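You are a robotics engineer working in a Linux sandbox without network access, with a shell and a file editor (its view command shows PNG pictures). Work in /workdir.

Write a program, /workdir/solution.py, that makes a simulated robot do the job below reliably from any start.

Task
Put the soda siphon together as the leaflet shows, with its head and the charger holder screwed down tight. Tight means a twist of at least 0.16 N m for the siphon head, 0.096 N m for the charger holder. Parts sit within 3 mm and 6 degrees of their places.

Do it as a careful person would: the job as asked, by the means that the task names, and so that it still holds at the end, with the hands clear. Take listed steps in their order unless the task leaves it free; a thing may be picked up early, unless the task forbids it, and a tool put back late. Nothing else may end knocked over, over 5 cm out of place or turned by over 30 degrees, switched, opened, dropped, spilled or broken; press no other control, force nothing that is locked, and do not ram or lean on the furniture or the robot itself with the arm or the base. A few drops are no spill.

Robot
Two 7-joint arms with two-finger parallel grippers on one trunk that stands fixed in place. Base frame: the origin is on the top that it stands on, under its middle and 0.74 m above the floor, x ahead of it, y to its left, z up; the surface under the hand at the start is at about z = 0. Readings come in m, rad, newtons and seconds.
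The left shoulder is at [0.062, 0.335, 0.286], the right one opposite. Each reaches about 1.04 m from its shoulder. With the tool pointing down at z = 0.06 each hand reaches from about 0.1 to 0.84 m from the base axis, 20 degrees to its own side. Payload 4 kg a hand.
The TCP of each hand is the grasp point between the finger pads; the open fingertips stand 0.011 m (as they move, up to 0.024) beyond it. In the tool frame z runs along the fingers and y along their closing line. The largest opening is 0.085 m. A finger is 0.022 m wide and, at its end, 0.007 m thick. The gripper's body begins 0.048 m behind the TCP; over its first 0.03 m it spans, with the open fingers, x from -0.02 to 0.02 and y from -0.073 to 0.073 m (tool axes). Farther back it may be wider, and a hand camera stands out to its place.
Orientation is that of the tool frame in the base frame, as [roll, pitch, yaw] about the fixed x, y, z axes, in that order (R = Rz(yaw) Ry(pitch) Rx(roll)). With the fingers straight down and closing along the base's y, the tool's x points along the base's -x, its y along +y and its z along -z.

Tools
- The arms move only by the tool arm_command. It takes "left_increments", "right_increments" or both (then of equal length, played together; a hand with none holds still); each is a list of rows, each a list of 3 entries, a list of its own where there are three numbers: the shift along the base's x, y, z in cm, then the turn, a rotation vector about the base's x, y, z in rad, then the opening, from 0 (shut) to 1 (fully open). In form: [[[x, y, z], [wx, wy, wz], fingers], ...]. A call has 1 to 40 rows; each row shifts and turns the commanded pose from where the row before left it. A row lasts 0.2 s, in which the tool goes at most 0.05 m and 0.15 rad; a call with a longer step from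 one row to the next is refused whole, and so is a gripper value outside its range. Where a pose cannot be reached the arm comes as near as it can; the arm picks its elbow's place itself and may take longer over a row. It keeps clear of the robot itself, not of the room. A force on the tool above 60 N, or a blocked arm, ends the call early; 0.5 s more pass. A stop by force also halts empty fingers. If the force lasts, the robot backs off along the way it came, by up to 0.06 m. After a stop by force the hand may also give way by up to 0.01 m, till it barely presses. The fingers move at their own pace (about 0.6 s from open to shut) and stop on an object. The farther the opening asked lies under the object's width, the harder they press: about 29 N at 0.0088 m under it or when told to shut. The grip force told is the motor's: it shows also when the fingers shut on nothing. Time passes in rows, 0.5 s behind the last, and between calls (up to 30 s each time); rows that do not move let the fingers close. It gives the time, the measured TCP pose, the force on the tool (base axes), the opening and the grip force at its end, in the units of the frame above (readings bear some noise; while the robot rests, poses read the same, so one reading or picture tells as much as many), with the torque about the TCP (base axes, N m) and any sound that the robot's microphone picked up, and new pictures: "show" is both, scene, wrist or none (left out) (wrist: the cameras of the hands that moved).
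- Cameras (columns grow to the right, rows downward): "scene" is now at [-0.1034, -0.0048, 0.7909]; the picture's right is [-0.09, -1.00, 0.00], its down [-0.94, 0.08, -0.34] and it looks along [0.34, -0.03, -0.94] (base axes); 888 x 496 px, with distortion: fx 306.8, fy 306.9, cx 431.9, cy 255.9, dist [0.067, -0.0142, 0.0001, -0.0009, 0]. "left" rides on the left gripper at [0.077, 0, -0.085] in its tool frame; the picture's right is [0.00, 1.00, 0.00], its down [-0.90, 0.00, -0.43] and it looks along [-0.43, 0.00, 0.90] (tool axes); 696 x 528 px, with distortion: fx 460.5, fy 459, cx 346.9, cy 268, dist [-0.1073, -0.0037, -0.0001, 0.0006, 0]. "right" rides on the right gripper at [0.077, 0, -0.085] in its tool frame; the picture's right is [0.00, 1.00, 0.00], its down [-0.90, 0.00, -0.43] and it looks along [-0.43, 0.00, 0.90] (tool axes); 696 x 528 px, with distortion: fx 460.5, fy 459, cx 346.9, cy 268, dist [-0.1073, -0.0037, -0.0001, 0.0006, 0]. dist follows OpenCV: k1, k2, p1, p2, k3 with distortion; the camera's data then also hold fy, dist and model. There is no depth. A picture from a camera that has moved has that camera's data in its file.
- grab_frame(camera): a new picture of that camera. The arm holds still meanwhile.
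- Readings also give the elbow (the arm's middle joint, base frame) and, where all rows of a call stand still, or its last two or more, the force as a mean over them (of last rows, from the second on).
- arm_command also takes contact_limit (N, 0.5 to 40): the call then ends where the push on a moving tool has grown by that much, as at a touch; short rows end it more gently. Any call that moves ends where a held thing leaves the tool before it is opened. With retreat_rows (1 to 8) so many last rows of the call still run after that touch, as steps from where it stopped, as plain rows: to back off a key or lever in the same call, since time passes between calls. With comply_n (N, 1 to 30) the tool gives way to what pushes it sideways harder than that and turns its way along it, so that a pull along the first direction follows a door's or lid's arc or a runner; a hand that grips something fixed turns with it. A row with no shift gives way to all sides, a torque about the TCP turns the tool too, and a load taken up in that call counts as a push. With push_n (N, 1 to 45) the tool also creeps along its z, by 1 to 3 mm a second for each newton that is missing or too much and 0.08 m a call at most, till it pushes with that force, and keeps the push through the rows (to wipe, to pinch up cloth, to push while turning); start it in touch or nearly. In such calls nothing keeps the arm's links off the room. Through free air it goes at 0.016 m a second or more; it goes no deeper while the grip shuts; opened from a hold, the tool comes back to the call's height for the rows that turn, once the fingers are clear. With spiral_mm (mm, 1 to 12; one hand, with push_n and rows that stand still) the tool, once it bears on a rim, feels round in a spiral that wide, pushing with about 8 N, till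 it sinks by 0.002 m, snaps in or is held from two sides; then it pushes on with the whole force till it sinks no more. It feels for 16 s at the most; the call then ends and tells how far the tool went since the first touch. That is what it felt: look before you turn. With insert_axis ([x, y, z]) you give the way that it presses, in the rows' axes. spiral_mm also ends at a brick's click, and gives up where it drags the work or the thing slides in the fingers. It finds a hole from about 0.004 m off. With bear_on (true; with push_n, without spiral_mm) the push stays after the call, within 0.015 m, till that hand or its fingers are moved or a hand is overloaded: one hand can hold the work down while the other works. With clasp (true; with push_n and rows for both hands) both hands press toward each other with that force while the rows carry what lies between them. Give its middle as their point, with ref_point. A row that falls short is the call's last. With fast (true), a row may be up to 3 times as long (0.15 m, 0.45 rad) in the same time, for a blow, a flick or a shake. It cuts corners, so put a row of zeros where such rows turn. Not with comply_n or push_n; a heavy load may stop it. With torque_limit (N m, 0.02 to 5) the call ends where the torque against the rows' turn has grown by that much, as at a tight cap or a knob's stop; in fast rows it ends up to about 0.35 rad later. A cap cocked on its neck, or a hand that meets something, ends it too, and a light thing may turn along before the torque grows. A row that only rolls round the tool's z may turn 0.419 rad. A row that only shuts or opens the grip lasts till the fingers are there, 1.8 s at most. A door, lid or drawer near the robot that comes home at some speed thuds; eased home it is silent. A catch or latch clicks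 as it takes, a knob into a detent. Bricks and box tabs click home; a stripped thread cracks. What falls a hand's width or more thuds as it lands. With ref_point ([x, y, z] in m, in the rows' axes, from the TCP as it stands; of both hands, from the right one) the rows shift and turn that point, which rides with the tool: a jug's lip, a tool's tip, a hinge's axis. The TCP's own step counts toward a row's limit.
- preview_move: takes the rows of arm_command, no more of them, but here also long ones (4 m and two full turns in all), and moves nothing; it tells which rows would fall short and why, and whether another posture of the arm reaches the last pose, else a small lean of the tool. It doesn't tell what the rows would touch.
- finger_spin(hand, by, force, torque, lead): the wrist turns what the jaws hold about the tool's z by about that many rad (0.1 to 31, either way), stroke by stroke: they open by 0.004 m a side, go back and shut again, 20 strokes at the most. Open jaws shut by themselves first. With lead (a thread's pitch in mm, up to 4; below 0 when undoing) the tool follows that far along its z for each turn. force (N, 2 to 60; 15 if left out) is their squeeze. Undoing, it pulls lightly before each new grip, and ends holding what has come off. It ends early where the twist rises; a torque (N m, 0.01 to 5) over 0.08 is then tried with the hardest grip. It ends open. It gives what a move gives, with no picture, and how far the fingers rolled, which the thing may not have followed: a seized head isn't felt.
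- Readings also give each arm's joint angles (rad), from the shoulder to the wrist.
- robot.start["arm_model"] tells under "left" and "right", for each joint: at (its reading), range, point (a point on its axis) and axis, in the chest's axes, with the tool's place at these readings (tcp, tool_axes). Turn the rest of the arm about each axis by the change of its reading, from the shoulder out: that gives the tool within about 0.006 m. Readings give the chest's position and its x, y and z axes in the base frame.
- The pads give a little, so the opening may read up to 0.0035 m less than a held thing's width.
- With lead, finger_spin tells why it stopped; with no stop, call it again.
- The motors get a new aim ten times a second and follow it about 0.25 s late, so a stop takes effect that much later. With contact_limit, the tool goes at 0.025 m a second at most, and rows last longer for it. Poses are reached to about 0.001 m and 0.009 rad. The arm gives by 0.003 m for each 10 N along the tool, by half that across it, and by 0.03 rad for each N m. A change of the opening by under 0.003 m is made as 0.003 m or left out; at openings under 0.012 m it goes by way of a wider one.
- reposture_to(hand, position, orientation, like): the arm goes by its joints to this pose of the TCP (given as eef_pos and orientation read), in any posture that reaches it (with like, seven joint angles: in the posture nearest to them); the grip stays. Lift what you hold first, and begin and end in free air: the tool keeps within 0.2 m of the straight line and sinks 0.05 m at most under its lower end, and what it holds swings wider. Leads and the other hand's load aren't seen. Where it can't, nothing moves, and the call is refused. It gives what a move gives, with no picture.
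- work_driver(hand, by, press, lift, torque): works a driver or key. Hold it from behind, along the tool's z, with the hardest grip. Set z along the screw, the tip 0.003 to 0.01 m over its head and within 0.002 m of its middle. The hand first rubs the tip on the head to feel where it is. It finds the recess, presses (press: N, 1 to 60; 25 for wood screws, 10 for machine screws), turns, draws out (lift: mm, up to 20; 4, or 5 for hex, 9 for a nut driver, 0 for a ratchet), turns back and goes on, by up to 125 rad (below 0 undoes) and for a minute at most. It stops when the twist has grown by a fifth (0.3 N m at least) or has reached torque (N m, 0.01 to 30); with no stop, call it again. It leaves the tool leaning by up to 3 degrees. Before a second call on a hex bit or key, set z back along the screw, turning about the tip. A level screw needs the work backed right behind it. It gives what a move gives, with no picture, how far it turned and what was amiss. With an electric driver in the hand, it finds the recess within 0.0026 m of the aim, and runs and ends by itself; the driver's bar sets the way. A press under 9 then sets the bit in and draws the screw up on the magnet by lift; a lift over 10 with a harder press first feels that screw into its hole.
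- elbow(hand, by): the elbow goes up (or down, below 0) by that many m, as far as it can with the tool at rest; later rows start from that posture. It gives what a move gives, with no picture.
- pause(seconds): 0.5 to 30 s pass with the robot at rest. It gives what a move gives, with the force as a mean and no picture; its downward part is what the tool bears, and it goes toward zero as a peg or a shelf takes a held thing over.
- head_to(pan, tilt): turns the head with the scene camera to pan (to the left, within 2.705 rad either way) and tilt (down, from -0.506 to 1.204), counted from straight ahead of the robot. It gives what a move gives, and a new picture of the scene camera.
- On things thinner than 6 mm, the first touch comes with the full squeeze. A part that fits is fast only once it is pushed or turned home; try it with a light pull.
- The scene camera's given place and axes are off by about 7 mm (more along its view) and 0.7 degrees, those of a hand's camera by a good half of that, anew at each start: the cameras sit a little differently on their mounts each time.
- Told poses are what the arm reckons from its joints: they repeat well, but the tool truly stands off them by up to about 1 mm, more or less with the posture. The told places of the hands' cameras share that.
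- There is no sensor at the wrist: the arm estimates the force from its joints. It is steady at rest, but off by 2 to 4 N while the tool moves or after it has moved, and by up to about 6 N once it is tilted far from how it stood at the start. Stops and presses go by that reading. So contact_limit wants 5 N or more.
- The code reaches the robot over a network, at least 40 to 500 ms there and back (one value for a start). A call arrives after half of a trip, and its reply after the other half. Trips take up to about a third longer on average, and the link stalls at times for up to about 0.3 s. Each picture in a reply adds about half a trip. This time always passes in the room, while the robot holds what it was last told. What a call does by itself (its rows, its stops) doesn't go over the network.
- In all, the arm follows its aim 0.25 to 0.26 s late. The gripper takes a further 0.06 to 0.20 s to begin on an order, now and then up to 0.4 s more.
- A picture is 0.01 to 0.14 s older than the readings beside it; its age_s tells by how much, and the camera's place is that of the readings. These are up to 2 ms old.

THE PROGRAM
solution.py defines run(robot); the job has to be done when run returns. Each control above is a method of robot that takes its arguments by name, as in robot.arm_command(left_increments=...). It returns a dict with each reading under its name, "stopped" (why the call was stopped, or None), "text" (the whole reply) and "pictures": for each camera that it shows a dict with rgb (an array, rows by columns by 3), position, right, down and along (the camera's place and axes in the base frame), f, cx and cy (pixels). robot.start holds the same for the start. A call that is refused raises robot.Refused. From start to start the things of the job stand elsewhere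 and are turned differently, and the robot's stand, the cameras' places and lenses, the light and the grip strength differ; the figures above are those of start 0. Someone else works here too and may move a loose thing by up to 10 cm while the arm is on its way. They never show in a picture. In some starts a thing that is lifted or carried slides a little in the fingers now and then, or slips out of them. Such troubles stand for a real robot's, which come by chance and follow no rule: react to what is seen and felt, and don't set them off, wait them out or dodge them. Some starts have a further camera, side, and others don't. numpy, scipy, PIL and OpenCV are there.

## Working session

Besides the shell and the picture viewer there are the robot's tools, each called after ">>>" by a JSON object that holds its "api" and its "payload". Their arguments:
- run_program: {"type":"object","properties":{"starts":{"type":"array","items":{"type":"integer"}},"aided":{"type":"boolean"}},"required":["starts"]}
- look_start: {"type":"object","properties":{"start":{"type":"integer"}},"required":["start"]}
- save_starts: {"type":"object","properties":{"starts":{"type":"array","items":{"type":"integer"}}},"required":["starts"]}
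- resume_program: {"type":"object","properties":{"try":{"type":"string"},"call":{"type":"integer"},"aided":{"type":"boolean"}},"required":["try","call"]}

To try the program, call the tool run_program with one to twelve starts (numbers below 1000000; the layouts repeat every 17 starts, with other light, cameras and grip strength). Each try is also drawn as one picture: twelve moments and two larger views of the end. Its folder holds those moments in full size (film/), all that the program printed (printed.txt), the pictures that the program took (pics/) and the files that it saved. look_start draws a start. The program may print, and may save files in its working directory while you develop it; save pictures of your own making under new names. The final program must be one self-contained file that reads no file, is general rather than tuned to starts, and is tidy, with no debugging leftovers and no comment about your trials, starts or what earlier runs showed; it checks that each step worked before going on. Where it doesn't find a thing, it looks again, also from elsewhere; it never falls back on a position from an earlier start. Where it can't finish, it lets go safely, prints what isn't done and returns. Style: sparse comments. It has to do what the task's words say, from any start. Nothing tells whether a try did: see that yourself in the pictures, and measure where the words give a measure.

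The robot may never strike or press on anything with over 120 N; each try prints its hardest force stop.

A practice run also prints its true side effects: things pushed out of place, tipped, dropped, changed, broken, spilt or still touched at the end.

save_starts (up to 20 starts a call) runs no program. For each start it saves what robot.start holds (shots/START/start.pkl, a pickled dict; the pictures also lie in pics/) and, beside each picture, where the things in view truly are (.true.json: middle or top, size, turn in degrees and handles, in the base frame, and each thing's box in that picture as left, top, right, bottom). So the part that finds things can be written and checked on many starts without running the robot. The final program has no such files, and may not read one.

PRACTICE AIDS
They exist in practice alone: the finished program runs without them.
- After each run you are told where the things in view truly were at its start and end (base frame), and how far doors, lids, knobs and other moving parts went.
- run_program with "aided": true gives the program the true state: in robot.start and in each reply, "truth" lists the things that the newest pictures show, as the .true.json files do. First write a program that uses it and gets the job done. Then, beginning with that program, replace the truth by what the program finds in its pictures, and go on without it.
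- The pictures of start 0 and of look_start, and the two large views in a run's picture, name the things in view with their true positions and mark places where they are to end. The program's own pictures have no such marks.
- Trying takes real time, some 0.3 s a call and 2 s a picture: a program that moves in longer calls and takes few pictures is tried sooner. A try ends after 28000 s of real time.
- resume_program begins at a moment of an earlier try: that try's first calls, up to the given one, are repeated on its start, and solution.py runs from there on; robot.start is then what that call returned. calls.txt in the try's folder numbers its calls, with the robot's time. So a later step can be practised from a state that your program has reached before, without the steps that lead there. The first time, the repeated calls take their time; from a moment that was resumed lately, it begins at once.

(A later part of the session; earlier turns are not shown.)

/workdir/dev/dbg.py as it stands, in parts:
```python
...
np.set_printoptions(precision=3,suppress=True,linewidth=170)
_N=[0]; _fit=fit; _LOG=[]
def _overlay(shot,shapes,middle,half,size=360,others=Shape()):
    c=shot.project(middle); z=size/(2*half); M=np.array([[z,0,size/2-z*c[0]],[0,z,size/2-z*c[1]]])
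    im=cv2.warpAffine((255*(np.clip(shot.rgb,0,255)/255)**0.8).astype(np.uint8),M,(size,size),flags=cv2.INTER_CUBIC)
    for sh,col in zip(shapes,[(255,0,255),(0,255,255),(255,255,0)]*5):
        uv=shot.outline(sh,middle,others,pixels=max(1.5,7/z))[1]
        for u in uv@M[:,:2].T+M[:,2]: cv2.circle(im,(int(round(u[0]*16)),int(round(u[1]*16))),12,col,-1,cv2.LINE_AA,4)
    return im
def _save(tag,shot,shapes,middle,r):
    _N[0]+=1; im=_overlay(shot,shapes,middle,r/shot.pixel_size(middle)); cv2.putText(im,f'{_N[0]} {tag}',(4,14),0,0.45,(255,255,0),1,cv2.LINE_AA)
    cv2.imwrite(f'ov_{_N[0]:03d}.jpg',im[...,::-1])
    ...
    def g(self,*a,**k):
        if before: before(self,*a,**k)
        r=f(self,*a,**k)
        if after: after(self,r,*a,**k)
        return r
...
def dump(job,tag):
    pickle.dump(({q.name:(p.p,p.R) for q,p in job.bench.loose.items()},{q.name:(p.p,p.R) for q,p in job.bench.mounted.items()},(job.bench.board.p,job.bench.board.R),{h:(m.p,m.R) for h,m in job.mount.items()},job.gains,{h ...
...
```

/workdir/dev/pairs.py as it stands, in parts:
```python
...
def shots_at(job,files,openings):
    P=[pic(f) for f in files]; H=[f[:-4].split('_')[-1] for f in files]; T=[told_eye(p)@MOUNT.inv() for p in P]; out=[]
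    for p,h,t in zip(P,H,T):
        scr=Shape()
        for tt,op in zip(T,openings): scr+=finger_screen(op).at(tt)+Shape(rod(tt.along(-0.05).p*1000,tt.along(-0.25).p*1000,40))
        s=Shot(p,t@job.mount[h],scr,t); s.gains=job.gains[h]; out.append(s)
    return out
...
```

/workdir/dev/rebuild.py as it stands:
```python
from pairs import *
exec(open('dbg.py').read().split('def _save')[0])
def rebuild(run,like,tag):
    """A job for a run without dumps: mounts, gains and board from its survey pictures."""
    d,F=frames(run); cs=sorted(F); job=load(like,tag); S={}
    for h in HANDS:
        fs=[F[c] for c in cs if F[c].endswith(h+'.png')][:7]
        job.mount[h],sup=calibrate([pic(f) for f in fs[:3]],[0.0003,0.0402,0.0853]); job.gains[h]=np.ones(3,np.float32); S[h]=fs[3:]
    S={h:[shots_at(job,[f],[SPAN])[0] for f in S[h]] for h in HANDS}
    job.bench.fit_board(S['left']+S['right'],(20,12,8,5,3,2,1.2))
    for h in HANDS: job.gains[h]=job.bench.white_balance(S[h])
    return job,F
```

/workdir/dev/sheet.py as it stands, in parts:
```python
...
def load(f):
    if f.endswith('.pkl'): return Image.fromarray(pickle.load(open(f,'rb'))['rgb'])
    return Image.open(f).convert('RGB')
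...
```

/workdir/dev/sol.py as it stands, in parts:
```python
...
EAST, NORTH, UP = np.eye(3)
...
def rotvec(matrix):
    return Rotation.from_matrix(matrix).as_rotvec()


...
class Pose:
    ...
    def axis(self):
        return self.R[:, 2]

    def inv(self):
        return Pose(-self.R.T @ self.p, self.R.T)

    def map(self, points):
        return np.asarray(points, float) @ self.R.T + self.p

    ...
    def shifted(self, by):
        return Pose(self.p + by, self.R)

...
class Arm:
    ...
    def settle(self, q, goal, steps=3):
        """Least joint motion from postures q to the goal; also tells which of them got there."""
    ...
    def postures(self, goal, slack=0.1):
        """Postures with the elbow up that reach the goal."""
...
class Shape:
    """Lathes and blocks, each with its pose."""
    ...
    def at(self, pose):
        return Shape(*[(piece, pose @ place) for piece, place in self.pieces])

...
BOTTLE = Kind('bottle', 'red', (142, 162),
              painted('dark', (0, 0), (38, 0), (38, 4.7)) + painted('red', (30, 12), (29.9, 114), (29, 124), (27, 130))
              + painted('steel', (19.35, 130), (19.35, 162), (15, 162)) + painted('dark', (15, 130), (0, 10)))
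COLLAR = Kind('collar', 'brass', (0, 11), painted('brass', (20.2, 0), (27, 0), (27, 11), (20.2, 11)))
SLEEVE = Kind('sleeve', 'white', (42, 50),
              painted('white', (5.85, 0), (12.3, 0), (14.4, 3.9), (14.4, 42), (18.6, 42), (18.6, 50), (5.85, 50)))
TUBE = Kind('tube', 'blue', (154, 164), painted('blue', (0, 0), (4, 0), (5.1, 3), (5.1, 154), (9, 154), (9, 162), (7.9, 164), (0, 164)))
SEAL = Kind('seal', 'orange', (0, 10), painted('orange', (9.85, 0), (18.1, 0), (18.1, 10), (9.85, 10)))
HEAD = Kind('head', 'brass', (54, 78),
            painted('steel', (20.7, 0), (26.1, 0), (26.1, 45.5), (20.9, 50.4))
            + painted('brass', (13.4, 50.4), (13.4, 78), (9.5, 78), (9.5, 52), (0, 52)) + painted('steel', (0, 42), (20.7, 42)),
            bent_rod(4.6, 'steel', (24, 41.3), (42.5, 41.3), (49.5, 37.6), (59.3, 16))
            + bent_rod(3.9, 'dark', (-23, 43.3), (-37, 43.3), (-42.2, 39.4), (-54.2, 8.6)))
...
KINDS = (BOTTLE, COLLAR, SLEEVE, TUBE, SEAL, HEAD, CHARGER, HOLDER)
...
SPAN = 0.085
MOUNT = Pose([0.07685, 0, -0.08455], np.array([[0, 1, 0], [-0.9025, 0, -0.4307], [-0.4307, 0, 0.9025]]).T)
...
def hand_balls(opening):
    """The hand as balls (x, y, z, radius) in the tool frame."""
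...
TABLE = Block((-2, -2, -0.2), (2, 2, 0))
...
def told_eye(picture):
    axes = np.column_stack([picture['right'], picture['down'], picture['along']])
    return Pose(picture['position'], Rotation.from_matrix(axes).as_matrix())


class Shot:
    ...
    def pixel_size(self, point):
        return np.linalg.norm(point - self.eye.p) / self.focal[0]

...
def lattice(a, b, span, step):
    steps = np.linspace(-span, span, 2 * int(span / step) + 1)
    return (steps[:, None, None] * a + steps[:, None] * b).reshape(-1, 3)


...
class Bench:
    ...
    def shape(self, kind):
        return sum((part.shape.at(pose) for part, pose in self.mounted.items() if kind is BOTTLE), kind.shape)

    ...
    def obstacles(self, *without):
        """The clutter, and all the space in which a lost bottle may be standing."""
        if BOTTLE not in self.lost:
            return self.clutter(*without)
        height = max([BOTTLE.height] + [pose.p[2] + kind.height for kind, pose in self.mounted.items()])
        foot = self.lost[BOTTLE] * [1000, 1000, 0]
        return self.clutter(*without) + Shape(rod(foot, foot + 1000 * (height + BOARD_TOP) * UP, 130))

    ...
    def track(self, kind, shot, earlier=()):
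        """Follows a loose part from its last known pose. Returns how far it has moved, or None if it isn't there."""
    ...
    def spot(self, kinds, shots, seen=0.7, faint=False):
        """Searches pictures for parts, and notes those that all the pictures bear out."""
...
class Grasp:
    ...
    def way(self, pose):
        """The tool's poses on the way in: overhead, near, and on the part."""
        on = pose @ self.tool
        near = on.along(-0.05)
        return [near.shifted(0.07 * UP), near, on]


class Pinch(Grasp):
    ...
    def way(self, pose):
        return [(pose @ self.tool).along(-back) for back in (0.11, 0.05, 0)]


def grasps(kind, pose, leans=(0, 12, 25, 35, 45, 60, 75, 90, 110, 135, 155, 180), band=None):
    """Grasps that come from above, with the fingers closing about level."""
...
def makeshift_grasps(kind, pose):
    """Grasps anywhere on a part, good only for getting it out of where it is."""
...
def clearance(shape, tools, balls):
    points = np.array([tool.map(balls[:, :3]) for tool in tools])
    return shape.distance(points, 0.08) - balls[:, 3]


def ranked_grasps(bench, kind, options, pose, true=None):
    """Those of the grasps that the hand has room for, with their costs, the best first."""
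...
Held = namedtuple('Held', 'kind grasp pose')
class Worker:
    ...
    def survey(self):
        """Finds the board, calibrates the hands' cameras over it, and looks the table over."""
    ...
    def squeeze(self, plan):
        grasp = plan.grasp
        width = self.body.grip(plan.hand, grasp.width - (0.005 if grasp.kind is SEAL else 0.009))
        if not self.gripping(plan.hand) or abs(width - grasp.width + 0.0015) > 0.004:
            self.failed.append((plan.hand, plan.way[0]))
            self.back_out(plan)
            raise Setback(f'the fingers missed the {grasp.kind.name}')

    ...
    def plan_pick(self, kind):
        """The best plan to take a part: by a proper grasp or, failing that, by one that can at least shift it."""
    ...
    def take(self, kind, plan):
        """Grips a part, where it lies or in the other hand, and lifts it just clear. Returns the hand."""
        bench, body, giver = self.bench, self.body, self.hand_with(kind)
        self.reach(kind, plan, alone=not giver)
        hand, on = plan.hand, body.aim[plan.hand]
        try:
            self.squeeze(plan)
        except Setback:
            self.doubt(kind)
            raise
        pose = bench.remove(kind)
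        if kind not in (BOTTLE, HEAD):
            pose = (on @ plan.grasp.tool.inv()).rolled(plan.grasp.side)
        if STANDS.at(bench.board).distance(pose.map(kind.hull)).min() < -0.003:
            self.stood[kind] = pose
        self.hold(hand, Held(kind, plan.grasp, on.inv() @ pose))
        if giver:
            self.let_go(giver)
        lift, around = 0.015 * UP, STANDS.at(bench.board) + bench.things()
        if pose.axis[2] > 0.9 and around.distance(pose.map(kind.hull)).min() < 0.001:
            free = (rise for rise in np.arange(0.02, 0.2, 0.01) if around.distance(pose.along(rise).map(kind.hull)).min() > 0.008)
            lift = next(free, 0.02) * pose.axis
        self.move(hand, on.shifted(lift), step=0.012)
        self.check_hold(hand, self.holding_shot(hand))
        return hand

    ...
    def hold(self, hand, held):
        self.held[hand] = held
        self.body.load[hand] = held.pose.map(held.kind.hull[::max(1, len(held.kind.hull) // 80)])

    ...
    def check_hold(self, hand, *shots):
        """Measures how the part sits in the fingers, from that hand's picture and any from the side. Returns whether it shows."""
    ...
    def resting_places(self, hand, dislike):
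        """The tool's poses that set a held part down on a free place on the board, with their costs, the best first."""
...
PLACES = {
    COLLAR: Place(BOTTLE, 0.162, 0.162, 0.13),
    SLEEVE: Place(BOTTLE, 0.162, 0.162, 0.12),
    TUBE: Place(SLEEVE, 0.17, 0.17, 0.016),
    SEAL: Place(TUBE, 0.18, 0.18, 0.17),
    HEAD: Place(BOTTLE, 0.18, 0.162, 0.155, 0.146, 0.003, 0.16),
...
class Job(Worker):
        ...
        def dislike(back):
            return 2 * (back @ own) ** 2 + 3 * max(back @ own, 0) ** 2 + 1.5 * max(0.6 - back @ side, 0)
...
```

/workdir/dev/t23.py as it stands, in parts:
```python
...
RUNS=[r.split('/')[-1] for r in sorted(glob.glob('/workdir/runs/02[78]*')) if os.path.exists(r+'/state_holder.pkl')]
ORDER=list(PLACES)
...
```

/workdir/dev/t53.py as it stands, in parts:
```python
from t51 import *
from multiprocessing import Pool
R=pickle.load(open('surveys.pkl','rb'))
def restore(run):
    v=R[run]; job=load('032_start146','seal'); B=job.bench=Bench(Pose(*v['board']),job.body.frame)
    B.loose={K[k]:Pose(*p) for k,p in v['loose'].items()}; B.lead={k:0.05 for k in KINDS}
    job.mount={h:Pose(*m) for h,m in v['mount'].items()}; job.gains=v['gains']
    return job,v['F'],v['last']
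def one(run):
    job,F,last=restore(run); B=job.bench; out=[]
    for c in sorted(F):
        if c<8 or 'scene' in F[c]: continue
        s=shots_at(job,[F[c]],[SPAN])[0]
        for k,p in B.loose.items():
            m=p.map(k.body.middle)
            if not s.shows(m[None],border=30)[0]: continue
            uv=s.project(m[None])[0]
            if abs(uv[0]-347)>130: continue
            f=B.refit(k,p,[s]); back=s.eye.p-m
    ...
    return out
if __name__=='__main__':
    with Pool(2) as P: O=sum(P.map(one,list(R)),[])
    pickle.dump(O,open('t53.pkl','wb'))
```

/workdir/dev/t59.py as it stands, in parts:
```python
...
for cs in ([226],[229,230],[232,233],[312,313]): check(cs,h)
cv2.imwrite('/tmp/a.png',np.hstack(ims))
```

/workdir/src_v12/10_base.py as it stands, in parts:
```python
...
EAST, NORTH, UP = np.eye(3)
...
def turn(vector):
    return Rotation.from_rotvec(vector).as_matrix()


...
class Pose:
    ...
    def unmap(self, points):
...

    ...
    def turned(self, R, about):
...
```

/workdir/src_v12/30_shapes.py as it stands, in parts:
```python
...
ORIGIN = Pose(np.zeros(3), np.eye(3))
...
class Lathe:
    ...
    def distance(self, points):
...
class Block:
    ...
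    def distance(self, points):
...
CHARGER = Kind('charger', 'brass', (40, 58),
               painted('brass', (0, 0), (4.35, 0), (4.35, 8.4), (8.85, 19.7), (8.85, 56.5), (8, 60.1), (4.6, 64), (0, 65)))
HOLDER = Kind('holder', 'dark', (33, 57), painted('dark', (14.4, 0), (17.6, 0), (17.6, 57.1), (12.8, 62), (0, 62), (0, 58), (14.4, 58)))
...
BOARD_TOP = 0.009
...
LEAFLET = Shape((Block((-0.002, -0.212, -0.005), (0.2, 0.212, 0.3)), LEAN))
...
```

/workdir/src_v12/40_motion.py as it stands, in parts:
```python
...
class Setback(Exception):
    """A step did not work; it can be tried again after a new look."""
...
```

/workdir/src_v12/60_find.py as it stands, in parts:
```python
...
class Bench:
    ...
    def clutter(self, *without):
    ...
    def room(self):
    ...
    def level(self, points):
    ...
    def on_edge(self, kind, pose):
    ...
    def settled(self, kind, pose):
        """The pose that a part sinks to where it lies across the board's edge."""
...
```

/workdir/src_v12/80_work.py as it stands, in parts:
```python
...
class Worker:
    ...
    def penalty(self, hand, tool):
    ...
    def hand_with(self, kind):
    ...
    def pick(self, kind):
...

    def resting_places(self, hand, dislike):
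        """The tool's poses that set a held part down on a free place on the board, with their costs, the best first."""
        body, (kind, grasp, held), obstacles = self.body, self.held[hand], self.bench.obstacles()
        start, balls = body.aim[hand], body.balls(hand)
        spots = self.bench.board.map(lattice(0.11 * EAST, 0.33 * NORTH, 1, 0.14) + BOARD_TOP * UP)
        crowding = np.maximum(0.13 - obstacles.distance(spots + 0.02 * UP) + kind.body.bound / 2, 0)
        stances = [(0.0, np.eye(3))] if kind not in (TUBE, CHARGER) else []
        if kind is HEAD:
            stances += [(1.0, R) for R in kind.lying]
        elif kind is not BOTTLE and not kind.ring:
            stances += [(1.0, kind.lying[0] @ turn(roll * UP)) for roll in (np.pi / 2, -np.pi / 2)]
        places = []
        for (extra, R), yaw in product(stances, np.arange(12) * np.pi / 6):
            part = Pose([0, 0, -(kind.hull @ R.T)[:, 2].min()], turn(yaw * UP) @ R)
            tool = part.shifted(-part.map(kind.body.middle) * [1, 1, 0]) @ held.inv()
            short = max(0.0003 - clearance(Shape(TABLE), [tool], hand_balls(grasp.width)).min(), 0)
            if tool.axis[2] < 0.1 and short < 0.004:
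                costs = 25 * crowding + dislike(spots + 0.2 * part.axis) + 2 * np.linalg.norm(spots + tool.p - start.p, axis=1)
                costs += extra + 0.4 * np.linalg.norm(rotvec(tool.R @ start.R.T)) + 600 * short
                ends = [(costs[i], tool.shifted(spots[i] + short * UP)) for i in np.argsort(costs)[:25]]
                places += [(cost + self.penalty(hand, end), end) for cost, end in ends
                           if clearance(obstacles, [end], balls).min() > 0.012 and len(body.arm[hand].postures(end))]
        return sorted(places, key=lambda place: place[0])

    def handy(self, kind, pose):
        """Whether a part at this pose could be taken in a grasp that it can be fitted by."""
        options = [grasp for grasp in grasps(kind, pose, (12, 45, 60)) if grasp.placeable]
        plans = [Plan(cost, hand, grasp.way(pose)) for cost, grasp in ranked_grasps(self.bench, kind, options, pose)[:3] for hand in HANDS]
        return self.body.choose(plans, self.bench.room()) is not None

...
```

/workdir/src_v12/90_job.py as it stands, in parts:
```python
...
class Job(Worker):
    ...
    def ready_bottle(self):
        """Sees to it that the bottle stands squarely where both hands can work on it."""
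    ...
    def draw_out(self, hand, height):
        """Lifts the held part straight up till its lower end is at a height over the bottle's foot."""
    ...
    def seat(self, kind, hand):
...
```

```bash
cd /workdir/dev && cat ../src/*.py > sol.py && cat > t60.py <<'EOF'
from t51 import *
job,F,S,last=survey('048_start277'); B=job.bench; B.spot(KINDS,S); print({k.name:p.p for k,p in B.loose.items()})
pickle.dump(dict(board=(B.board.p,B.board.R),loose={k.name:(p.p,p.R) for k,p in B.loose.items()},mount={h:(m.p,m.R) for h,m in job.mount.items()},gains=job.gains,last=last,F=F),open('s277.pkl','wb'))
EOF
time python3 t60.py
cat > t61.py <<'EOF'
import t53
from t53 import *
import sol
t53.R['048_start277']=pickle.load(open('s277.pkl','rb'))
job,F,_=restore('048_start277'); B=job.bench
for k in (COLLAR,SLEEVE,TUBE,SEAL): B.loose.pop(k)
B.loose[BOTTLE]=Pose([0.404,-0.03,0.009],np.eye(3)); B.mounted={k:Pose(PLACES[k].rest*UP,np.eye(3)) for k in (COLLAR,SLEEVE,TUBE,SEAL)}
def d(p): return dict(p=p.p,axis=p.axis,x=p.R[:,0])
for c in (273,275): print('track',B.track(HEAD,shots_at(job,[F[c]],[0.045])[0]), d(B.loose[HEAD]))
T=lambda c: told_eye(pic(F[c]))@MOUNT.inv()
for c in (273,275,280,292,294,299): print(c,d(T(c)))
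B.loose.pop(HEAD)
B.spot([HEAD],shots_at(job,[F[287]],[SPAN])); print(d(B.loose[HEAD]))
pose=B.loose[HEAD]
print('proper',[(round(c,2),np.degrees(g.lean).round(),np.degrees(g.side).round()) for c,g in ranked_grasps(B,HEAD,list(grasps(HEAD,pose)),pose)][:10])
print('makeshift',[(round(c,2),np.degrees(g.lean).round(),np.degrees(g.side).round(),g.band) for c,g in ranked_grasps(B,HEAD,list(makeshift_grasps(HEAD,pose)),pose)][:10])
for c in (292,294): print('track',B.track(HEAD,shots_at(job,[F[c]],[0.07])[0]), d(B.loose[HEAD]))
pickle.dump([(p.p,p.R) for p in (pose,B.loose[HEAD])],open('h277.pkl','wb'))
EOF
time python3 t61.py
```

```text
{'bottle': array([ 0.211, -0.355,  0.009]), 'head': array([ 0.345, -0.269,  0.035]), 'tube': array([0.338, 0.132, 0.009]), 'seal': array([0.237, 0.147, 0.009]), 'charger': array([ 0.432, -0.386,  0.009]), 'collar': array([ 0.227, -0.03 ,  0.009]), 'sleeve': array([ 0.156, -0.198,  0.001]), 'holder': array([ 0.234, -0.485,  0.027])}
track 0.0007445191857802815 {'p': array([ 0.345, -0.268,  0.035]), 'axis': array([-0.997,  0.071,  0.006]), 'x': array([-0.068, -0.93 , -0.36 ])}
track 0.0006813892059593906 {'p': array([ 0.345, -0.269,  0.035]), 'axis': array([-0.997,  0.074,  0.013]), 'x': array([-0.074, -0.929, -0.363])}
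273 {'p': array([ 0.245, -0.246,  0.157]), 'axis': array([ 0.484, -0.256, -0.837]), 'x': array([0.872, 0.065, 0.485])}
275 {'p': array([ 0.245, -0.247,  0.088]), 'axis': array([ 0.475, -0.256, -0.842]), 'x': array([0.878, 0.068, 0.475])}
280 {'p': array([ 0.269, -0.259,  0.062]), 'axis': array([ 0.466, -0.258, -0.846]), 'x': array([0.882, 0.062, 0.467])}
292 {'p': array([ 0.241, -0.261,  0.142]), 'axis': array([ 0.805, -0.309, -0.507]), 'x': array([0.591, 0.348, 0.727])}
294 {'p': array([ 0.239, -0.259,  0.072]), 'axis': array([ 0.807, -0.304, -0.506]), 'x': array([0.589, 0.358, 0.725])}
299 {'p': array([ 0.279, -0.275,  0.061]), 'axis': array([ 0.795, -0.313, -0.519]), 'x': array([0.604, 0.347, 0.717])}
{'p': array([ 0.309, -0.276,  0.051]), 'axis': array([-0.916, -0.143, -0.376]), 'x': array([ 0.32 , -0.825, -0.465])}
proper [(np.float64(7.17), np.float64(90.0), np.float64(135.0)), (np.float64(7.17), np.float64(90.0), np.float64(465.0)), (np.float64(7.26), np.float64(90.0), np.float64(120.0))]
makeshift [(np.float64(2.68), np.float64(60.0), np.float64(150.0), (np.float64(0.006), np.float64(0.024))), (np.float64(3.15), np.float64(60.0), np.float64(150.0), (np.float64(0.026000000000000002), np.float64(0.044))), (np.float64(3.57), np.float64(60.0), np.float64(450.0), (np.float64(0.006), np.float64(0.024))), (np.float64(7.4), np.float64(75.0), np.float64(150.0), (np.float64(0.006), np.float64(0.024))), (np.float64(7.4), np.float64(-75.0), np.float64(330.0), (np.float64(0.006), np.float64(0.024))), (np.float64(7.4), np.float64(75.0), np.float64(150.0), (np.float64(0.026000000000000002), np.float64(0.044))), (np.float64(7.4), np.float64(-75.0), np.float64(330.0), (np.float64(0.026000000000000002), np.float64(0.044))), (np.float64(7.54), np.float64(90.0), np.float64(150.0), (np.float64(0.006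), np.float64(0.024))), (np.float64(7.54), np.float64(-90.0), np.float64(330.0), (np.float64(0.006), np.float64(0.024))), (np.float64(7.54), np.float64(90.0), np.float64(150.0), (np.float64(0.026000000000000002), np.float64(0.044)))]
track 0.0014626162211611505 {'p': array([ 0.308, -0.275,  0.05 ]), 'axis': array([-0.918, -0.149, -0.367]), 'x': array([-0.327,  0.807,  0.491])}
track 0.00011990676558227146 {'p': array([ 0.308, -0.276,  0.05 ]), 'axis': array([-0.924, -0.143, -0.356]), 'x': array([ 0.308, -0.83 , -0.465])}
real	0m35.767s
user	0m36.008s
sys	0m0.803s

real	0m5.650s
user	0m5.583s
sys	0m0.132s
```

```bash
cd /workdir/dev && cat > t62.py <<'EOF'
import t53
from t53 import *
import sol
t53.R['048_start277']=pickle.load(open('s277.pkl','rb'))
job,F,_=restore('048_start277'); B=job.bench; body=job.body
for k in (COLLAR,SLEEVE,TUBE,SEAL): B.loose.pop(k)
B.loose[BOTTLE]=Pose([0.404,-0.03,0.009],np.eye(3)); B.mounted={k:Pose(PLACES[k].rest*UP,np.eye(3)) for k in (COLLAR,SLEEVE,TUBE,SEAL)}
def d(p): return dict(p=p.p,axis=p.axis,x=p.R[:,0])
T=lambda c: told_eye(pic(F[c]))@MOUNT.inv()
H=[Pose(*v) for v in pickle.load(open('h277.pkl','rb'))]
B.loose[HEAD]=H[0]
plan=job.plan_pick(HEAD); g=plan.grasp; print(plan.hand,plan.cost,np.degrees([g.side,g.lean]),g.band,g.width,d(plan.way[-1]))
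B.loose.pop(HEAD)
on=T(299).shifted(-0.015*UP); before=on.inv()@H[1]
for n in ('check_hold','gripping','shot'): job.__dict__.pop(n,None)
job.hold('left',Held(HEAD,g,before)); print('before',d(before))
_fit=sol.fit; L=[]
def f(*a,**k): r=_fit(*a,**k); L.append(round(r.support,2)); return r
sol.fit=f
S=shots_at(job,[F[299]],[0.051])
print(job.check_hold('left',*S),L); h=job.held['left'].pose; print('after',d(h))
q=body.arm['left'].settle(plan.posture[None],T(299),steps=20)[0][0]
body.robot.set('left',q); body.robot.r['left_opening']=0.051; body.reading.update(body.robot.r); body.aim['left']=body.pose('left')
for name,hh in (('before',before),('after',h)):
    job.hold('left',Held(HEAD,g,hh))
    for R in [np.eye(3)]+HEAD.reclining:
        part = Pose([0, 0, -(HEAD.hull @ R.T)[:, 2].min()], R); tool=part@hh.inv()
        print(name,'axis z',round(tool.axis[2],2),'clear',round(clearance(Shape(TABLE), [tool], hand_balls(g.width)).min(),4))
    places=job.resting_places('left',lambda w:12*np.abs(w[:,0]-0.37)); print(len(places))
exec(open('dbg.py').read().split('def _save')[0].replace('_fit=fit;',''))
p=S[0].tool@h; cv2.imwrite('/tmp/a.png',_overlay(S[-1],[HEAD.shape.at(p)],p.map(HEAD.body.middle),0.07/S[-1].pixel_size(p.p))[...,::-1])
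EOF
time python3 t62.py
```

```text
left 6.395826979204387 [150.131  60.   ] (np.float64(0.006), np.float64(0.024)) 0.0522 {'p': array([ 0.281, -0.276,  0.047]), 'axis': array([ 0.803, -0.313, -0.507]), 'x': array([0.594, 0.346, 0.727])}
before {'p': array([0.02 , 0.001, 0.022]), 'axis': array([-0.863,  0.002, -0.505]), 'x': array([-0.435,  0.503,  0.746])}
True [0.66]
after {'p': array([0.019, 0.   , 0.022]), 'axis': array([-0.865,  0.009, -0.502]), 'x': array([-0.431,  0.498,  0.752])}
before axis z -0.51 clear -0.017
before axis z -0.67 clear -0.0068
before axis z 0.14 clear -0.0581
before axis z -0.44 clear 0.0002
before axis z 0.32 clear -0.0698
0
after axis z -0.5 clear -0.0177
after axis z -0.66 clear -0.0061
after axis z 0.13 clear -0.058
after axis z -0.44 clear 0.0011
after axis z 0.31 clear -0.0686
0
real	0m1.699s
user	0m1.606s
sys	0m0.092s
```

```bash
cd /workdir/dev && nproc && grep -l "put_down\|\.bring(" t*.py | xargs ls -lt | head; for f in $(grep -l "put_down\|\.bring(" t*.py | xargs ls -t | head -2); do echo "== $f"; cat $f; done
```

```text
2
-rw-r--r-- 1 agent agent 1740 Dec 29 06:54 t32.py
-rw-r--r-- 1 agent agent 1363 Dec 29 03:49 t25.py
-rw-r--r-- 1 agent agent  483 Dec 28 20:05 t7.py
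-rw-r--r-- 1 agent agent  818 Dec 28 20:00 t1.py
-rw-r--r-- 1 agent agent 1580 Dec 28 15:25 t_plan.py
== t32.py
from off import *
import traceback
from multiprocessing import Pool
class Done(Exception): pass
def go(job,k):
    B=job.bench; log=[]; t0=time.process_time()
    job.doubt=lambda kind:None; job.holding_shot=lambda h:None
    job.look_at_leaflet=lambda: setattr(B,'leaflet',LEAFLET.at(ORIGIN.shifted([0.18,-0.35,0])))
    take,put=job.take,job.put_down
    def t(kind,plan): g=plan.grasp; log.append(f"{kind.name[:4]}{'P' if type(g) is Pinch else 'G' if g.proper else 'M'}{round(np.degrees(g.lean))}{plan.hand[0]}"); return take(kind,plan)
    def p(h,*a): put(h,*a); log.append('put')
    def ins(*a): raise Done
    job.take,job.put_down,job.insert=t,p,ins; ok=False
    for i in range(5):
        try:
            job.ready_bottle(); job.seat(k,job.hand_with(k) or job.pick(k))
        except Done: ok=True; break
        except Setback as e: log.append(str(e)) if 'another' not in str(e) else 0
        except Exception as e: log.append(traceback.format_exc())
    return k.name,ok,' '.join(log)[:150],round(time.process_time()-t0)
def lay(k,m,axis):
    R=turn((np.arctan2(axis[1],axis[0])+np.pi/2)*UP)@k.lying[0]; p=Pose([0,0,-(k.hull@R.T)[:,2].min()],R)
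    return p.shifted((np.r_[m,0]-p.map(k.body.middle))*[1,1,0])
def case(a):
    run,tag,name,m,axis=a; job=load(run,tag); k=K[name]; job.bench.loose[k]=lay(k,m,axis); return a[2:],go(job,k)
if __name__=='__main__':
    C=[('032_start135','collar','sleeve',(0.056,0.035),(0.28,-0.95))]
    for y in (-0.037,0.15,0.35):
        for s in (1,-1):
            C+=[('032_start138','charger','holder',(0.732,y),(0,s)),('032_start138','collar','sleeve',(0.731,y),(0,s)),('032_start138','head','charger',(0.741,y),(0,s))]
    with Pool(2) as P:
        for r in P.imap(case,C): print(r)
== t25.py
from t23 import *
import traceback
class Done(Exception): pass
def go(seed):
    job,k,hit,run=scene(seed); B=job.bench; log=[]; t0=time.process_time()
    job.doubt=lambda kind:None; job.holding_shot=lambda h:None
    take,put=job.take,job.put_down
    def t(kind,plan): g=plan.grasp; log.append(f"{kind.name[:4]}{'P' if type(g) is Pinch else 'G' if g.proper else 'M'}{round(np.degrees(g.lean))}{plan.hand[0]}"); return take(kind,plan)
    def p(h,*a): put(h,*a); log.append('put')
    def ins(*a): raise Done
    job.take,job.put_down,job.insert=t,p,ins; ok=False
    for i in range(6):
        try:
            job.ready_bottle(); job.seat(k,job.hand_with(k) or job.pick(k))
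        except Done: ok=True; break
        except Setback as e: log.append(str(e)) if 'another' not in str(e) else 0
        except Exception as e: log.append(traceback.format_exc())
    return seed,k.name,ok,' '.join(log),round(time.process_time()-t0)
if __name__=='__main__':
    R=pickle.load(open('mc.pkl','rb')); seeds=[r[0] for r in R if r[1] in sys.argv[1:] or len(sys.argv)==1]
    with Pool(2) as P: out=P.map(go,seeds,chunksize=2)
    for r in out:
        if not r[2] or len(r[3].split())>7: print(*[str(x)[:200] for x in r])
    print(Counter((r[1],r[2]) for r in out),Counter(len(r[3].split()) for r in out),max(r[4] for r in out)); pickle.dump(out,open('mc2.pkl','wb'))
```

```bash
cd /workdir/dev && cat t23.py; python3 - <<'EOF'
import pickle
from collections import Counter
R=pickle.load(open('/workdir/dev/mc.pkl','rb')); print(len(R),Counter(r[1] for r in R))
O=pickle.load(open('/workdir/dev/mc2.pkl','rb')); print(len(O),Counter((r[1],r[2]) for r in O), sum(r[4] for r in O))
EOF
```

```text
from off import *
from multiprocessing import Pool
import itertools
RUNS=[r.split('/')[-1] for r in sorted(glob.glob('/workdir/runs/02[78]*')) if os.path.exists(r+'/state_holder.pkl')]
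ORDER=list(PLACES)
def scene(seed):
    rng=np.random.default_rng(seed); run=RUNS[rng.integers(len(RUNS))]
    k=[SLEEVE,TUBE,TUBE,HEAD,CHARGER,HOLDER,HOLDER,COLLAR,SEAL][seed%9]
    i=ORDER.index(k); job=load(run,ORDER[max(i-1,0)].name); B=job.bench
    if i==0: B.mounted.clear()
    B.leaflet=LEAFLET.at(ORIGIN.shifted([0.179,rng.choice([-0.39,-0.37,-0.355,-0.28]),0]))
    src=B.loose.pop(k).p if k in B.loose else B.board.map([-0.1,0.2,0]); b=B.loose[BOTTLE].p; room=B.clutter()
    while True:
        at=(src+rng.uniform(0.2,1.1)*(b-src)+rng.normal(size=3)*0.04)*[1,1,0]
        R=turn(rng.uniform(0,6.28)*UP)@(np.eye(3) if k.ring else k.lying[rng.integers(len(k.lying))])
        def put(at):
            p=Pose([0,0,0],R); p=p.shifted(at-p.map(k.body.middle)*[1,1,0]); return p.shifted((-(p.map(k.hull)[:,2]-B.level(p.map(k.hull)))).max()*UP)
        if room.distance(put(at).map(k.hull)).min()>0.0005: break
    d=heading(rng.uniform(0,6.28)) if k.ring else unit(np.cross(R[:,2],UP))*rng.choice([-1,1])
    far=rng.exponential(0.25 if k in(HOLDER,CHARGER) else 0.06); hit=False
    for step in np.arange(0,far,0.002):
        if room.distance(put(at+0.002*d).map(k.hull)).min()<0.0005: hit=True; break
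        if at[0]<-0.05 or at[1]<B.board.p[1]-0.55: break
        at=at+0.002*d
    p=put(at); B.loose[k]=B.settled(k,p) if B.on_edge(k,p) else p
    return job,k,hit,run
def one(seed):
    job,k,hit,run=scene(seed); B=job.bench; p=B.loose[k]; t=time.time()
    for stage,opts in enumerate((grasps(k,p),makeshift_grasps(k,p))):
        plans=job.grasp_plans(k,list(opts),HANDS); plan=job.body.choose(plans,B.room())
        if plan: break
    else: stage=2
    m=p.map(k.body.middle); pts=p.map(k.hull)
    near={'bottle':B.shape(BOTTLE).at(B.loose[BOTTLE]),'leaf':B.leaflet.at(B.board),'wall':WALLS.at(B.board),'frame':B.frame,'stand':STANDS.at(B.board),'part':B.things(k,BOTTLE)}
    return seed,k.name,stage,hit,len(plans),type(plan.grasp).__name__ if plan else '',B.board.unmap(m).round(3),[(n,round(s.distance(pts).min()*1000)) for n,s in near.items() if s.distance(pts).min()<0.04],round(time.time()-t,1)
if __name__=='__main__':
    with Pool(2) as P: R=P.map(one,range(int(sys.argv[1])),chunksize=4)
    for r in R:
        if r[2]==2: print(*r)
    print(Counter((r[1],r[2]) for r in R)); print(Counter(r[2] for r in R),Counter(r[5] for r in R if r[2]==1),max(r[-1] for r in R))
    pickle.dump(R,open('mc.pkl','wb'))
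360 Counter({'tube': 80, 'holder': 80, 'sleeve': 40, 'head': 40, 'charger': 40, 'collar': 40, 'seal': 40})
360 Counter({('tube', True): 80, ('holder', True): 80, ('sleeve', True): 40, ('head', True): 40, ('collar', True): 40, ('seal', True): 40, ('charger', True): 37, ('charger', False): 3}) 1303
```

```bash
cd /workdir/dev && cat > t63.py <<'EOF'
from t23 import *
import traceback
class Done(Exception): pass
CASES=[(HEAD,'nod'),(HEAD,'nod'),(HEAD,'down'),(HEAD,'swivel'),(HEAD,'swivel'),(COLLAR,'rim'),(SEAL,'rim'),(SLEEVE,'down'),(HOLDER,'down'),(HOLDER,'swivel'),(CHARGER,'swivel'),(SLEEVE,'swivel'),(TUBE,'swivel'),(HEAD,'lie')]
def scene2(seed):
    rng=np.random.default_rng(seed); run=RUNS[rng.integers(len(RUNS))]
    k,how=CASES[seed%len(CASES)]
    i=ORDER.index(k); job=load(run,ORDER[max(i-1,0)].name); B=job.bench
    if i==0: B.mounted.clear()
    B.leaflet=LEAFLET.at(ORIGIN.shifted([0.179,rng.choice([-0.39,-0.37,-0.355,-0.28]),0]))
    if how=='swivel' and k in B.loose: return job,k,how,rng
    src=B.loose.pop(k).p if k in B.loose else B.board.map([-0.1,0.2,0]); b=B.loose[BOTTLE].p; room=B.clutter()
    while True:
        at=(src+max(rng.uniform(-0.5,1.1),0)*(b-src)+rng.normal(size=3)*0.04)*[1,1,0]
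        R0={'nod':k.reclining[-1-rng.integers(len(k.lying))],'down':turn([np.pi,0,0]),'rim':k.lying[0],'lie':k.lying[rng.integers(len(k.lying))],'swivel':np.eye(3)}[how]
        R=turn(rng.uniform(0,6.28)*UP)@R0
        p=Pose([0,0,0],R); p=p.shifted(at-p.map(k.body.middle)*[1,1,0]); p=p.shifted((-(p.map(k.hull)[:,2]-B.level(p.map(k.hull)))).max()*UP)
        if room.distance(p.map(k.hull)).min()>0.0005 and not (B.on_edge(k,p) and how in('down','rim')): break
    B.loose[k]=B.settled(k,p) if B.on_edge(k,p) else p
    return job,k,how,rng
def stable(k,p):
    return min(abs(p.axis[2]-R[2,2]) for R in k.rests)<0.08
def go(seed):
    job,k,how,rng=scene2(seed); B=job.bench; log=[]; t0=time.process_time(); where=B.loose[k].p.round(2)
    job.doubt=lambda kind:None; job.holding_shot=lambda h:None
    take,put=job.take,job.put_down; state={'swivel':how=='swivel'}
    def t(kind,plan): g=plan.grasp; log.append(f"{kind.name[:4]}{'P' if type(g) is Pinch else 'G' if g.proper else 'M'}{round(np.degrees(g.lean))}{plan.hand[0]}"); return take(kind,plan)
    def p(h,*a):
        kind=job.held[h].kind; put(h,*a); q=B.loose[kind]; log.append(f'put{round(np.degrees(np.arccos(np.clip(q.axis[2],-1,1))))}')
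        if not stable(kind,q) and kind not in job.stood:
            R=turn(rng.uniform(0,6.28)*UP)@(np.eye(3) if kind.ring else kind.lying[0]); n=Pose([0,0,BOARD_TOP-(kind.hull@R.T)[:,2].min()],R)
            B.loose[kind]=n.shifted((q.map(kind.body.middle)-n.map(kind.body.middle))*[1,1,0]); log.append('topples')
    def ins(kind,hand,way):
        if state['swivel']:
            state['swivel']=False; _,g,held=job.held[hand]; a=rng.choice([-1,1])*rng.uniform(0.5,2.0)
            grip=held.map(held.unmap(np.zeros(3))[2]*UP); new=held.turned(turn(a*NORTH),grip)
            if clearance(kind.shape.at(new),[ORIGIN],hand_balls(g.width+0.004)).min()<0: raise Done
            job.hold(hand,Held(kind,g,new)); log.append(f'swivel{round(np.degrees(a))}'); job.draw_out(hand,PLACES[kind].top+0.03); raise Setback('another')
        raise Done
    job.take,job.put_down,job.insert=t,p,ins; ok=False
    for i in range(7):
        try:
            job.ready_bottle(); job.seat(k,job.hand_with(k) or job.pick(k))
        except Done: ok=True; break
        except Setback as e: log.append(str(e)) if 'another' not in str(e) else 0
        except Exception as e: log.append(traceback.format_exc())
    return seed,k.name,how,ok,where,' '.join(log),round(time.process_time()-t0)
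if __name__=='__main__':
    seeds=range(int(sys.argv[1])) if len(sys.argv)==2 else list(map(int,sys.argv[1:]))
    with Pool(2) as P: out=P.map(go,seeds,chunksize=2)
    for r in out:
        if not r[3] or len(r[5].split())>6 or len(sys.argv)>2: print(*[str(x)[:170] for x in r])
    print(sorted(Counter((r[1],r[2],r[3]) for r in out).items()),Counter(len(r[5].split()) for r in out if r[3]),max(r[-1] for r in out)); pickle.dump(out,open('mc3.pkl','wb'))
EOF
time timeout 560 python3 t63.py 140
```

```text
2 head down False [ 0.22 -0.06  0.09] headM135r no place to put the head down no place to put the head down no place to put the head down no place to put the head down no place to put the head down no place t 2
9 holder swivel False [ 0.27 -0.47  0.03] holdG-110r put90 holdG60l swivel80 no place to put the holder down no place to put the holder down no place to put the holder down no place to put the holder down no plac 3
10 charger swivel False [ 0.34 -0.35  0.01] charG-12r swivel-100 no place to put the charger down no place to put the charger down no place to put the charger down no place to put the charger down no place to put t 2
19 collar rim False [0.27 0.12 0.04] collG-110r no place to put the collar down no place to put the collar down no place to put the collar down no place to put the collar down no place to put the collar down 0
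20 seal rim False [ 0.11 -0.04  0.02] sealG-110l no place to put the seal down no place to put the seal down no place to put the seal down no place to put the seal down no place to put the seal down no place  0
24 charger swivel False [ 0.37 -0.37  0.01] charG0r swivel78 no place to put the charger down no place to put the charger down no place to put the charger down no place to put the charger down no place to put the c 2
30 head down False [ 0.25 -0.05  0.09] headM135r no place to put the head down no place to put the head down no place to put the head down no place to put the head down no place to put the head down no place t 2
33 collar rim False [0.24 0.08 0.04] collP-90r no place to put the collar down no place to put the collar down no place to put the collar down no place to put the collar down no place to put the collar down  1
34 seal rim False [0.42 0.07 0.03] sealG90l no place to put the seal down no place to put the seal down no place to put the seal down no place to put the seal down no place to put the seal down no place to 0
38 charger swivel False [ 0.27 -0.32  0.01] charG25r swivel-91 no place to put the charger down no place to put the charger down no place to put the charger down no place to put the charger down no place to put the 2
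40 tube swivel False [0.29 0.38 0.01] tubeG0l swivel-110 no place to put the tube down no place to put the tube down no place to put the tube down no place to put the tube down no place to put the tube down n 1
43 head nod False [ 0.15 -0.26  0.04] headM120l no place to put the head down no place to put the head down no place to put the head down no place to put the head down no place to put the head down no place t 1
44 head down False [0.21 0.12 0.09] headM-135l no place to put the head down no place to put the head down no place to put the head down no place to put the head down no place to put the head down no place  1
52 charger swivel False [ 0.32 -0.15  0.01] charG0r swivel-73 no place to put the charger down no place to put the charger down no place to put the charger down no place to put the charger down no place to put the  2
54 tube swivel False [0.34 0.23 0.01] tubeG0l swivel-35 no place to put the tube down no place to put the tube down no place to put the tube down no place to put the tube down no place to put the tube down no 1
58 head down False [ 0.22 -0.06  0.09] headM135r no place to put the head down no place to put the head down no place to put the head down no place to put the head down no place to put the head down no place t 2
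61 collar rim False [0.18 0.06 0.04] collP-90r no place to put the collar down no place to put the collar down no place to put the collar down no place to put the collar down no place to put the collar down  1
68 tube swivel False [0.29 0.23 0.01] tubeG0l swivel87 no place to put the tube down no place to put the tube down no place to put the tube down no place to put the tube down no place to put the tube down no  1
71 head nod False [ 0.14 -0.05  0.05] headM-120l no place to put the head down no place to put the head down no place to put the head down no place to put the head down no place to put the head down no place  1
72 head down False [ 0.13 -0.11  0.08] headM135r no place to put the head down no place to put the head down no place to put the head down no place to put the head down no place to put the head down no place t 1
79 holder swivel False [ 0.07 -0.01  0.02] holdG60r swivel108 no place to put the holder down no place to put the holder down no place to put the holder down no place to put the holder down no place to put the hol 1
81 sleeve swivel False [0.1  0.09 0.  ] sleeG0r swivel-107 no place to put the sleeve down no place to put the sleeve down no place to put the sleeve down no place to put the sleeve down no place to put the sle 1
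83 head lie False [ 0.22 -0.25  0.04] headP90r no place to put the head down no place to put the head down no place to put the head down no place to put the head down no place to put the head down no place to 1
89 collar rim False [0.27 0.07 0.04] collG110l no place to put the collar down no place to put the collar down no place to put the collar down no place to put the collar down no place to put the collar down  0
90 seal rim False [0.32 0.   0.03] sealG90l no place to put the seal down no place to put the seal down no place to put the seal down no place to put the seal down no place to put the seal down no place to 0
94 charger swivel False [ 0.34 -0.35  0.01] charG-12r swivel91 no place to put the charger down no place to put the charger down no place to put the charger down no place to put the charger down no place to put the 2
96 tube swivel False [0.29 0.28 0.01] tubeG0l swivel76 no place to put the tube down no place to put the tube down no place to put the tube down no place to put the tube down no place to put the tube down no  1
106 holder down False [0.12 0.09 0.06] holdG180r no place to put the holder down no place to put the holder down no place to put the holder down no place to put the holder down no place to put the holder down  1
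110 tube swivel False [0.34 0.23 0.01] tubeG0l swivel90 no place to put the tube down no place to put the tube down no place to put the tube down no place to put the tube down no place to put the tube down no  1
114 head down False [ 0.21 -0.17  0.09] headM135r no place to put the head down no place to put the head down no place to put the head down no place to put the head down no place to put the head down no place t 1
122 charger swivel False [ 0.29 -0.43  0.01] charG12r swivel-61 no place to put the charger down no place to put the charger down no place to put the charger down no place to put the charger down no place to put the 2
124 tube swivel False [0.29 0.18 0.01] tubeG0l swivel112 no place to put the tube down no place to put the tube down no place to put the tube down no place to put the tube down no place to put the tube down no 1
128 head down False [ 0.22 -0.02  0.09] headM-135l no place to put the head down no place to put the head down no place to put the head down no place to put the head down no place to put the head down no place  2
132 seal rim False [0.09 0.12 0.02] sealG90r no place to put the seal down no place to put the seal down no place to put the seal down no place to put the seal down no place to put the seal down no place to 0
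133 sleeve down False [0.18 0.03 0.06] sleeG180r no place to put the sleeve down no place to put the sleeve down no place to put the sleeve down no place to put the sleeve down no place to put the sleeve down  0
135 holder swivel False [ 0.2  -0.19  0.03] holdG60r swivel106 no place to put the holder down no place to put the holder down no place to put the holder down no place to put the holder down no place to put the hol 1
138 tube swivel False [0.34 0.33 0.01] tubeG0l swivel77 no place to put the tube down no place to put the tube down no place to put the tube down no place to put the tube down no place to put the tube down no  1
[(('charger', 'swivel', False), 6), (('charger', 'swivel', True), 4), (('collar', 'rim', False), 4), (('collar', 'rim', True), 6), (('head', 'down', False), 7), (('head', 'down', True), 3), (('head', 'lie', False), 1), (('head', 'lie', True), 9), (('head', 'nod', False), 2), (('head', 'nod', True), 18), (('head', 'swivel', True), 20), (('holder', 'down', False), 1), (('holder', 'down', True), 9), (('holder', 'swivel', False), 3), (('holder', 'swivel', True), 7), (('seal', 'rim', False), 4), (('seal', 'rim', True), 6), (('sleeve', 'down', False), 1), (('sleeve', 'down', True), 9), (('sleeve', 'swivel', False), 1), (('sleeve', 'swivel', True), 9), (('tube', 'swivel', False), 7), (('tube', 'swivel', True), 3)] Counter({3: 37, 1: 30, 2: 18, 4: 16, 6: 2}) 23
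real	4m7.778s
user	8m0.745s
sys	0m1.513s
```

```bash
cd /workdir && cp -r src src_v12b && python3 - <<'EOF'
p='src/80_work.py'; s=open(p).read()
old=s[s.index('    def resting_places'):s.index('    def handy(')]
new='''    def resting_places(self, hand, dislike):
        """The tool's poses that set a held part down on a free place on the board, with their costs, the best first.
        The last resorts are to let it go just over the board, and to set it down inclined as it is."""
        body, (kind, grasp, held), obstacles = self.body, self.held[hand], self.bench.obstacles()
        start, balls = body.aim[hand], body.balls(hand)
        spots = self.bench.board.map(lattice(0.11 * EAST, 0.33 * NORTH, 1, 0.14) + BOARD_TOP * UP)
        crowding = np.maximum(0.13 - obstacles.distance(spots + 0.02 * UP) + kind.body.bound / 2, 0)
        stances = [(0.0, np.eye(3))] if kind not in (TUBE, CHARGER) else []
        if kind is HEAD:
            stances += [(1.0, R) for R in kind.lying]
        elif kind is not BOTTLE and not kind.ring:
            stances += [(1.0, kind.lying[0] @ turn(roll * UP)) for roll in (np.pi / 2, -np.pi / 2)]
        if kind is not BOTTLE:
            stances.append((22.0, (start @ held).R))
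        places = []
        for (extra, R), yaw in product(stances, np.arange(12) * np.pi / 6):
            part = Pose([0, 0, -(kind.hull @ R.T)[:, 2].min()], turn(yaw * UP) @ R)
            tool = part.shifted(-part.map(kind.body.middle) * [1, 1, 0]) @ held.inv()
            short = max(0.0003 - clearance(Shape(TABLE), [tool], hand_balls(grasp.width)).min(), 0)
            if tool.axis[2] < 0.1 and short < (0.004 if kind is BOTTLE else 0.014):
                costs = 25 * crowding + dislike(spots + 0.2 * part.axis) + 2 * np.linalg.norm(spots + tool.p - start.p, axis=1)
                costs += extra + 0.4 * np.linalg.norm(rotvec(tool.R @ start.R.T)) + 600 * short + 12 * (short > 0.004)
                ends = [(costs[i], tool.shifted(spots[i] + short * UP)) for i in np.argsort(costs)[:25]]
                places += [(cost + self.penalty(hand, end), end) for cost, end in ends
                           if clearance(obstacles, [end], balls).min() > 0.012 and len(body.arm[hand].postures(end))]
        return sorted(places, key=lambda place: place[0])

'''
open(p,'w').write(s.replace(old,new))
EOF
cat src/*.py > dev/sol.py && cd dev && cp mc3.pkl mc3_v12.pkl && time timeout 570 python3 t63.py $(python3 -c "
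import pickle; print(*[r[0] for r in pickle.load(open('mc3_v12.pkl','rb')) if not r[3]])")
```

```text
2 head down True [ 0.22 -0.06  0.09] headM135r put90 headG60r 6
9 holder swivel True [ 0.27 -0.47  0.03] holdG-110r put90 holdG60l swivel80 put90 holdG60r 7
10 charger swivel False [ 0.34 -0.35  0.01] charG-12r swivel-100 no place to put the charger down no place to put the charger down no place to put the charger down no place to put the charger down no place to put t 2
19 collar rim True [0.27 0.12 0.04] collG-110r put90 collG45r 4
20 seal rim True [ 0.11 -0.04  0.02] sealG-110l put90 sealG60r 4
24 charger swivel True [ 0.37 -0.37  0.01] charG0r swivel78 put78 topples charG-75r put90 charG60r 9
30 head down True [ 0.25 -0.05  0.09] headM135r put90 headG60l 9
33 collar rim True [0.24 0.08 0.04] collP-90r put90 collG45l 3
34 seal rim True [0.42 0.07 0.03] sealG90l put90 sealG60l 3
38 charger swivel False [ 0.27 -0.32  0.01] charG25r swivel-91 no place to put the charger down no place to put the charger down no place to put the charger down no place to put the charger down no place to put the 2
40 tube swivel False [0.29 0.38 0.01] tubeG0l swivel-110 no place to put the tube down no place to put the tube down no place to put the tube down no place to put the tube down no place to put the tube down n 1
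43 head nod True [ 0.15 -0.26  0.04] headM120l put90 headG60r 6
44 head down True [0.21 0.12 0.09] headM-135l put180 topples headG60l 3
52 charger swivel True [ 0.32 -0.15  0.01] charG0r swivel-73 put73 topples charG45r 5
54 tube swivel True [0.34 0.23 0.01] tubeG0l swivel-35 put35 tubeG0l 3
58 head down True [ 0.22 -0.06  0.09] headM135r put90 headG60l 6
61 collar rim True [0.18 0.06 0.04] collP-90r put90 collG45l 4
68 tube swivel True [0.29 0.23 0.01] tubeG0l swivel87 put86 tubeM75l tubeG0r 5
71 head nod True [ 0.14 -0.05  0.05] headM-120l put90 headG60l 10
72 head down True [ 0.13 -0.11  0.08] headM135r put180 topples headG60l 3
79 holder swivel False [ 0.07 -0.01  0.02] holdG60r swivel108 no place to put the holder down no place to put the holder down no place to put the holder down no place to put the holder down no place to put the hol 1
81 sleeve swivel True [0.1  0.09 0.  ] sleeG0r swivel-107 put84 sleeG45l 4
83 head lie True [ 0.22 -0.25  0.04] headP90r put90 headG60r 5
89 collar rim True [0.27 0.07 0.04] collG110l put90 collG45r 3
90 seal rim True [0.32 0.   0.03] sealG90l put90 sealG45r 3
94 charger swivel False [ 0.34 -0.35  0.01] charG-12r swivel91 no place to put the charger down no place to put the charger down no place to put the charger down no place to put the charger down no place to put the 2
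96 tube swivel True [0.29 0.28 0.01] tubeG0l swivel76 put76 tubeM75l tubeG0r 5
106 holder down True [0.12 0.09 0.06] holdG180r put180 holdG135r put90 holdG45l 8
110 tube swivel False [0.34 0.23 0.01] tubeG0l swivel90 no place to put the tube down no place to put the tube down no place to put the tube down no place to put the tube down no place to put the tube down no  1
114 head down True [ 0.21 -0.17  0.09] headM135r put90 headG60r 5
122 charger swivel True [ 0.29 -0.43  0.01] charG12r swivel-61 put61 topples charG45r 6
124 tube swivel False [0.29 0.18 0.01] tubeG0l swivel112 no place to put the tube down no place to put the tube down no place to put the tube down no place to put the tube down no place to put the tube down no 1
128 head down True [ 0.22 -0.02  0.09] headM-135l put90 headG60r 6
132 seal rim True [0.09 0.12 0.02] sealG90r put90 sealG45r 3
133 sleeve down True [0.18 0.03 0.06] sleeG180r put180 sleeG135r put83 sleeG45l 7
135 holder swivel False [ 0.2  -0.19  0.03] holdG60r swivel106 no place to put the holder down no place to put the holder down no place to put the holder down no place to put the holder down no place to put the hol 1
138 tube swivel True [0.34 0.33 0.01] tubeG0l swivel77 put77 tubeM75l tubeG0r 5
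[(('charger', 'swivel', False), 3), (('charger', 'swivel', True), 3), (('collar', 'rim', True), 4), (('head', 'down', True), 7), (('head', 'lie', True), 1), (('head', 'nod', True), 2), (('holder', 'down', True), 1), (('holder', 'swivel', False), 2), (('holder', 'swivel', True), 1), (('seal', 'rim', True), 4), (('sleeve', 'down', True), 1), (('sleeve', 'swivel', True), 1), (('tube', 'swivel', False), 3), (('tube', 'swivel', True), 4)] Counter({3: 16, 5: 7, 4: 4, 6: 1, 7: 1}) 10
real	1m23.159s
user	2m38.757s
sys	0m0.767s
```

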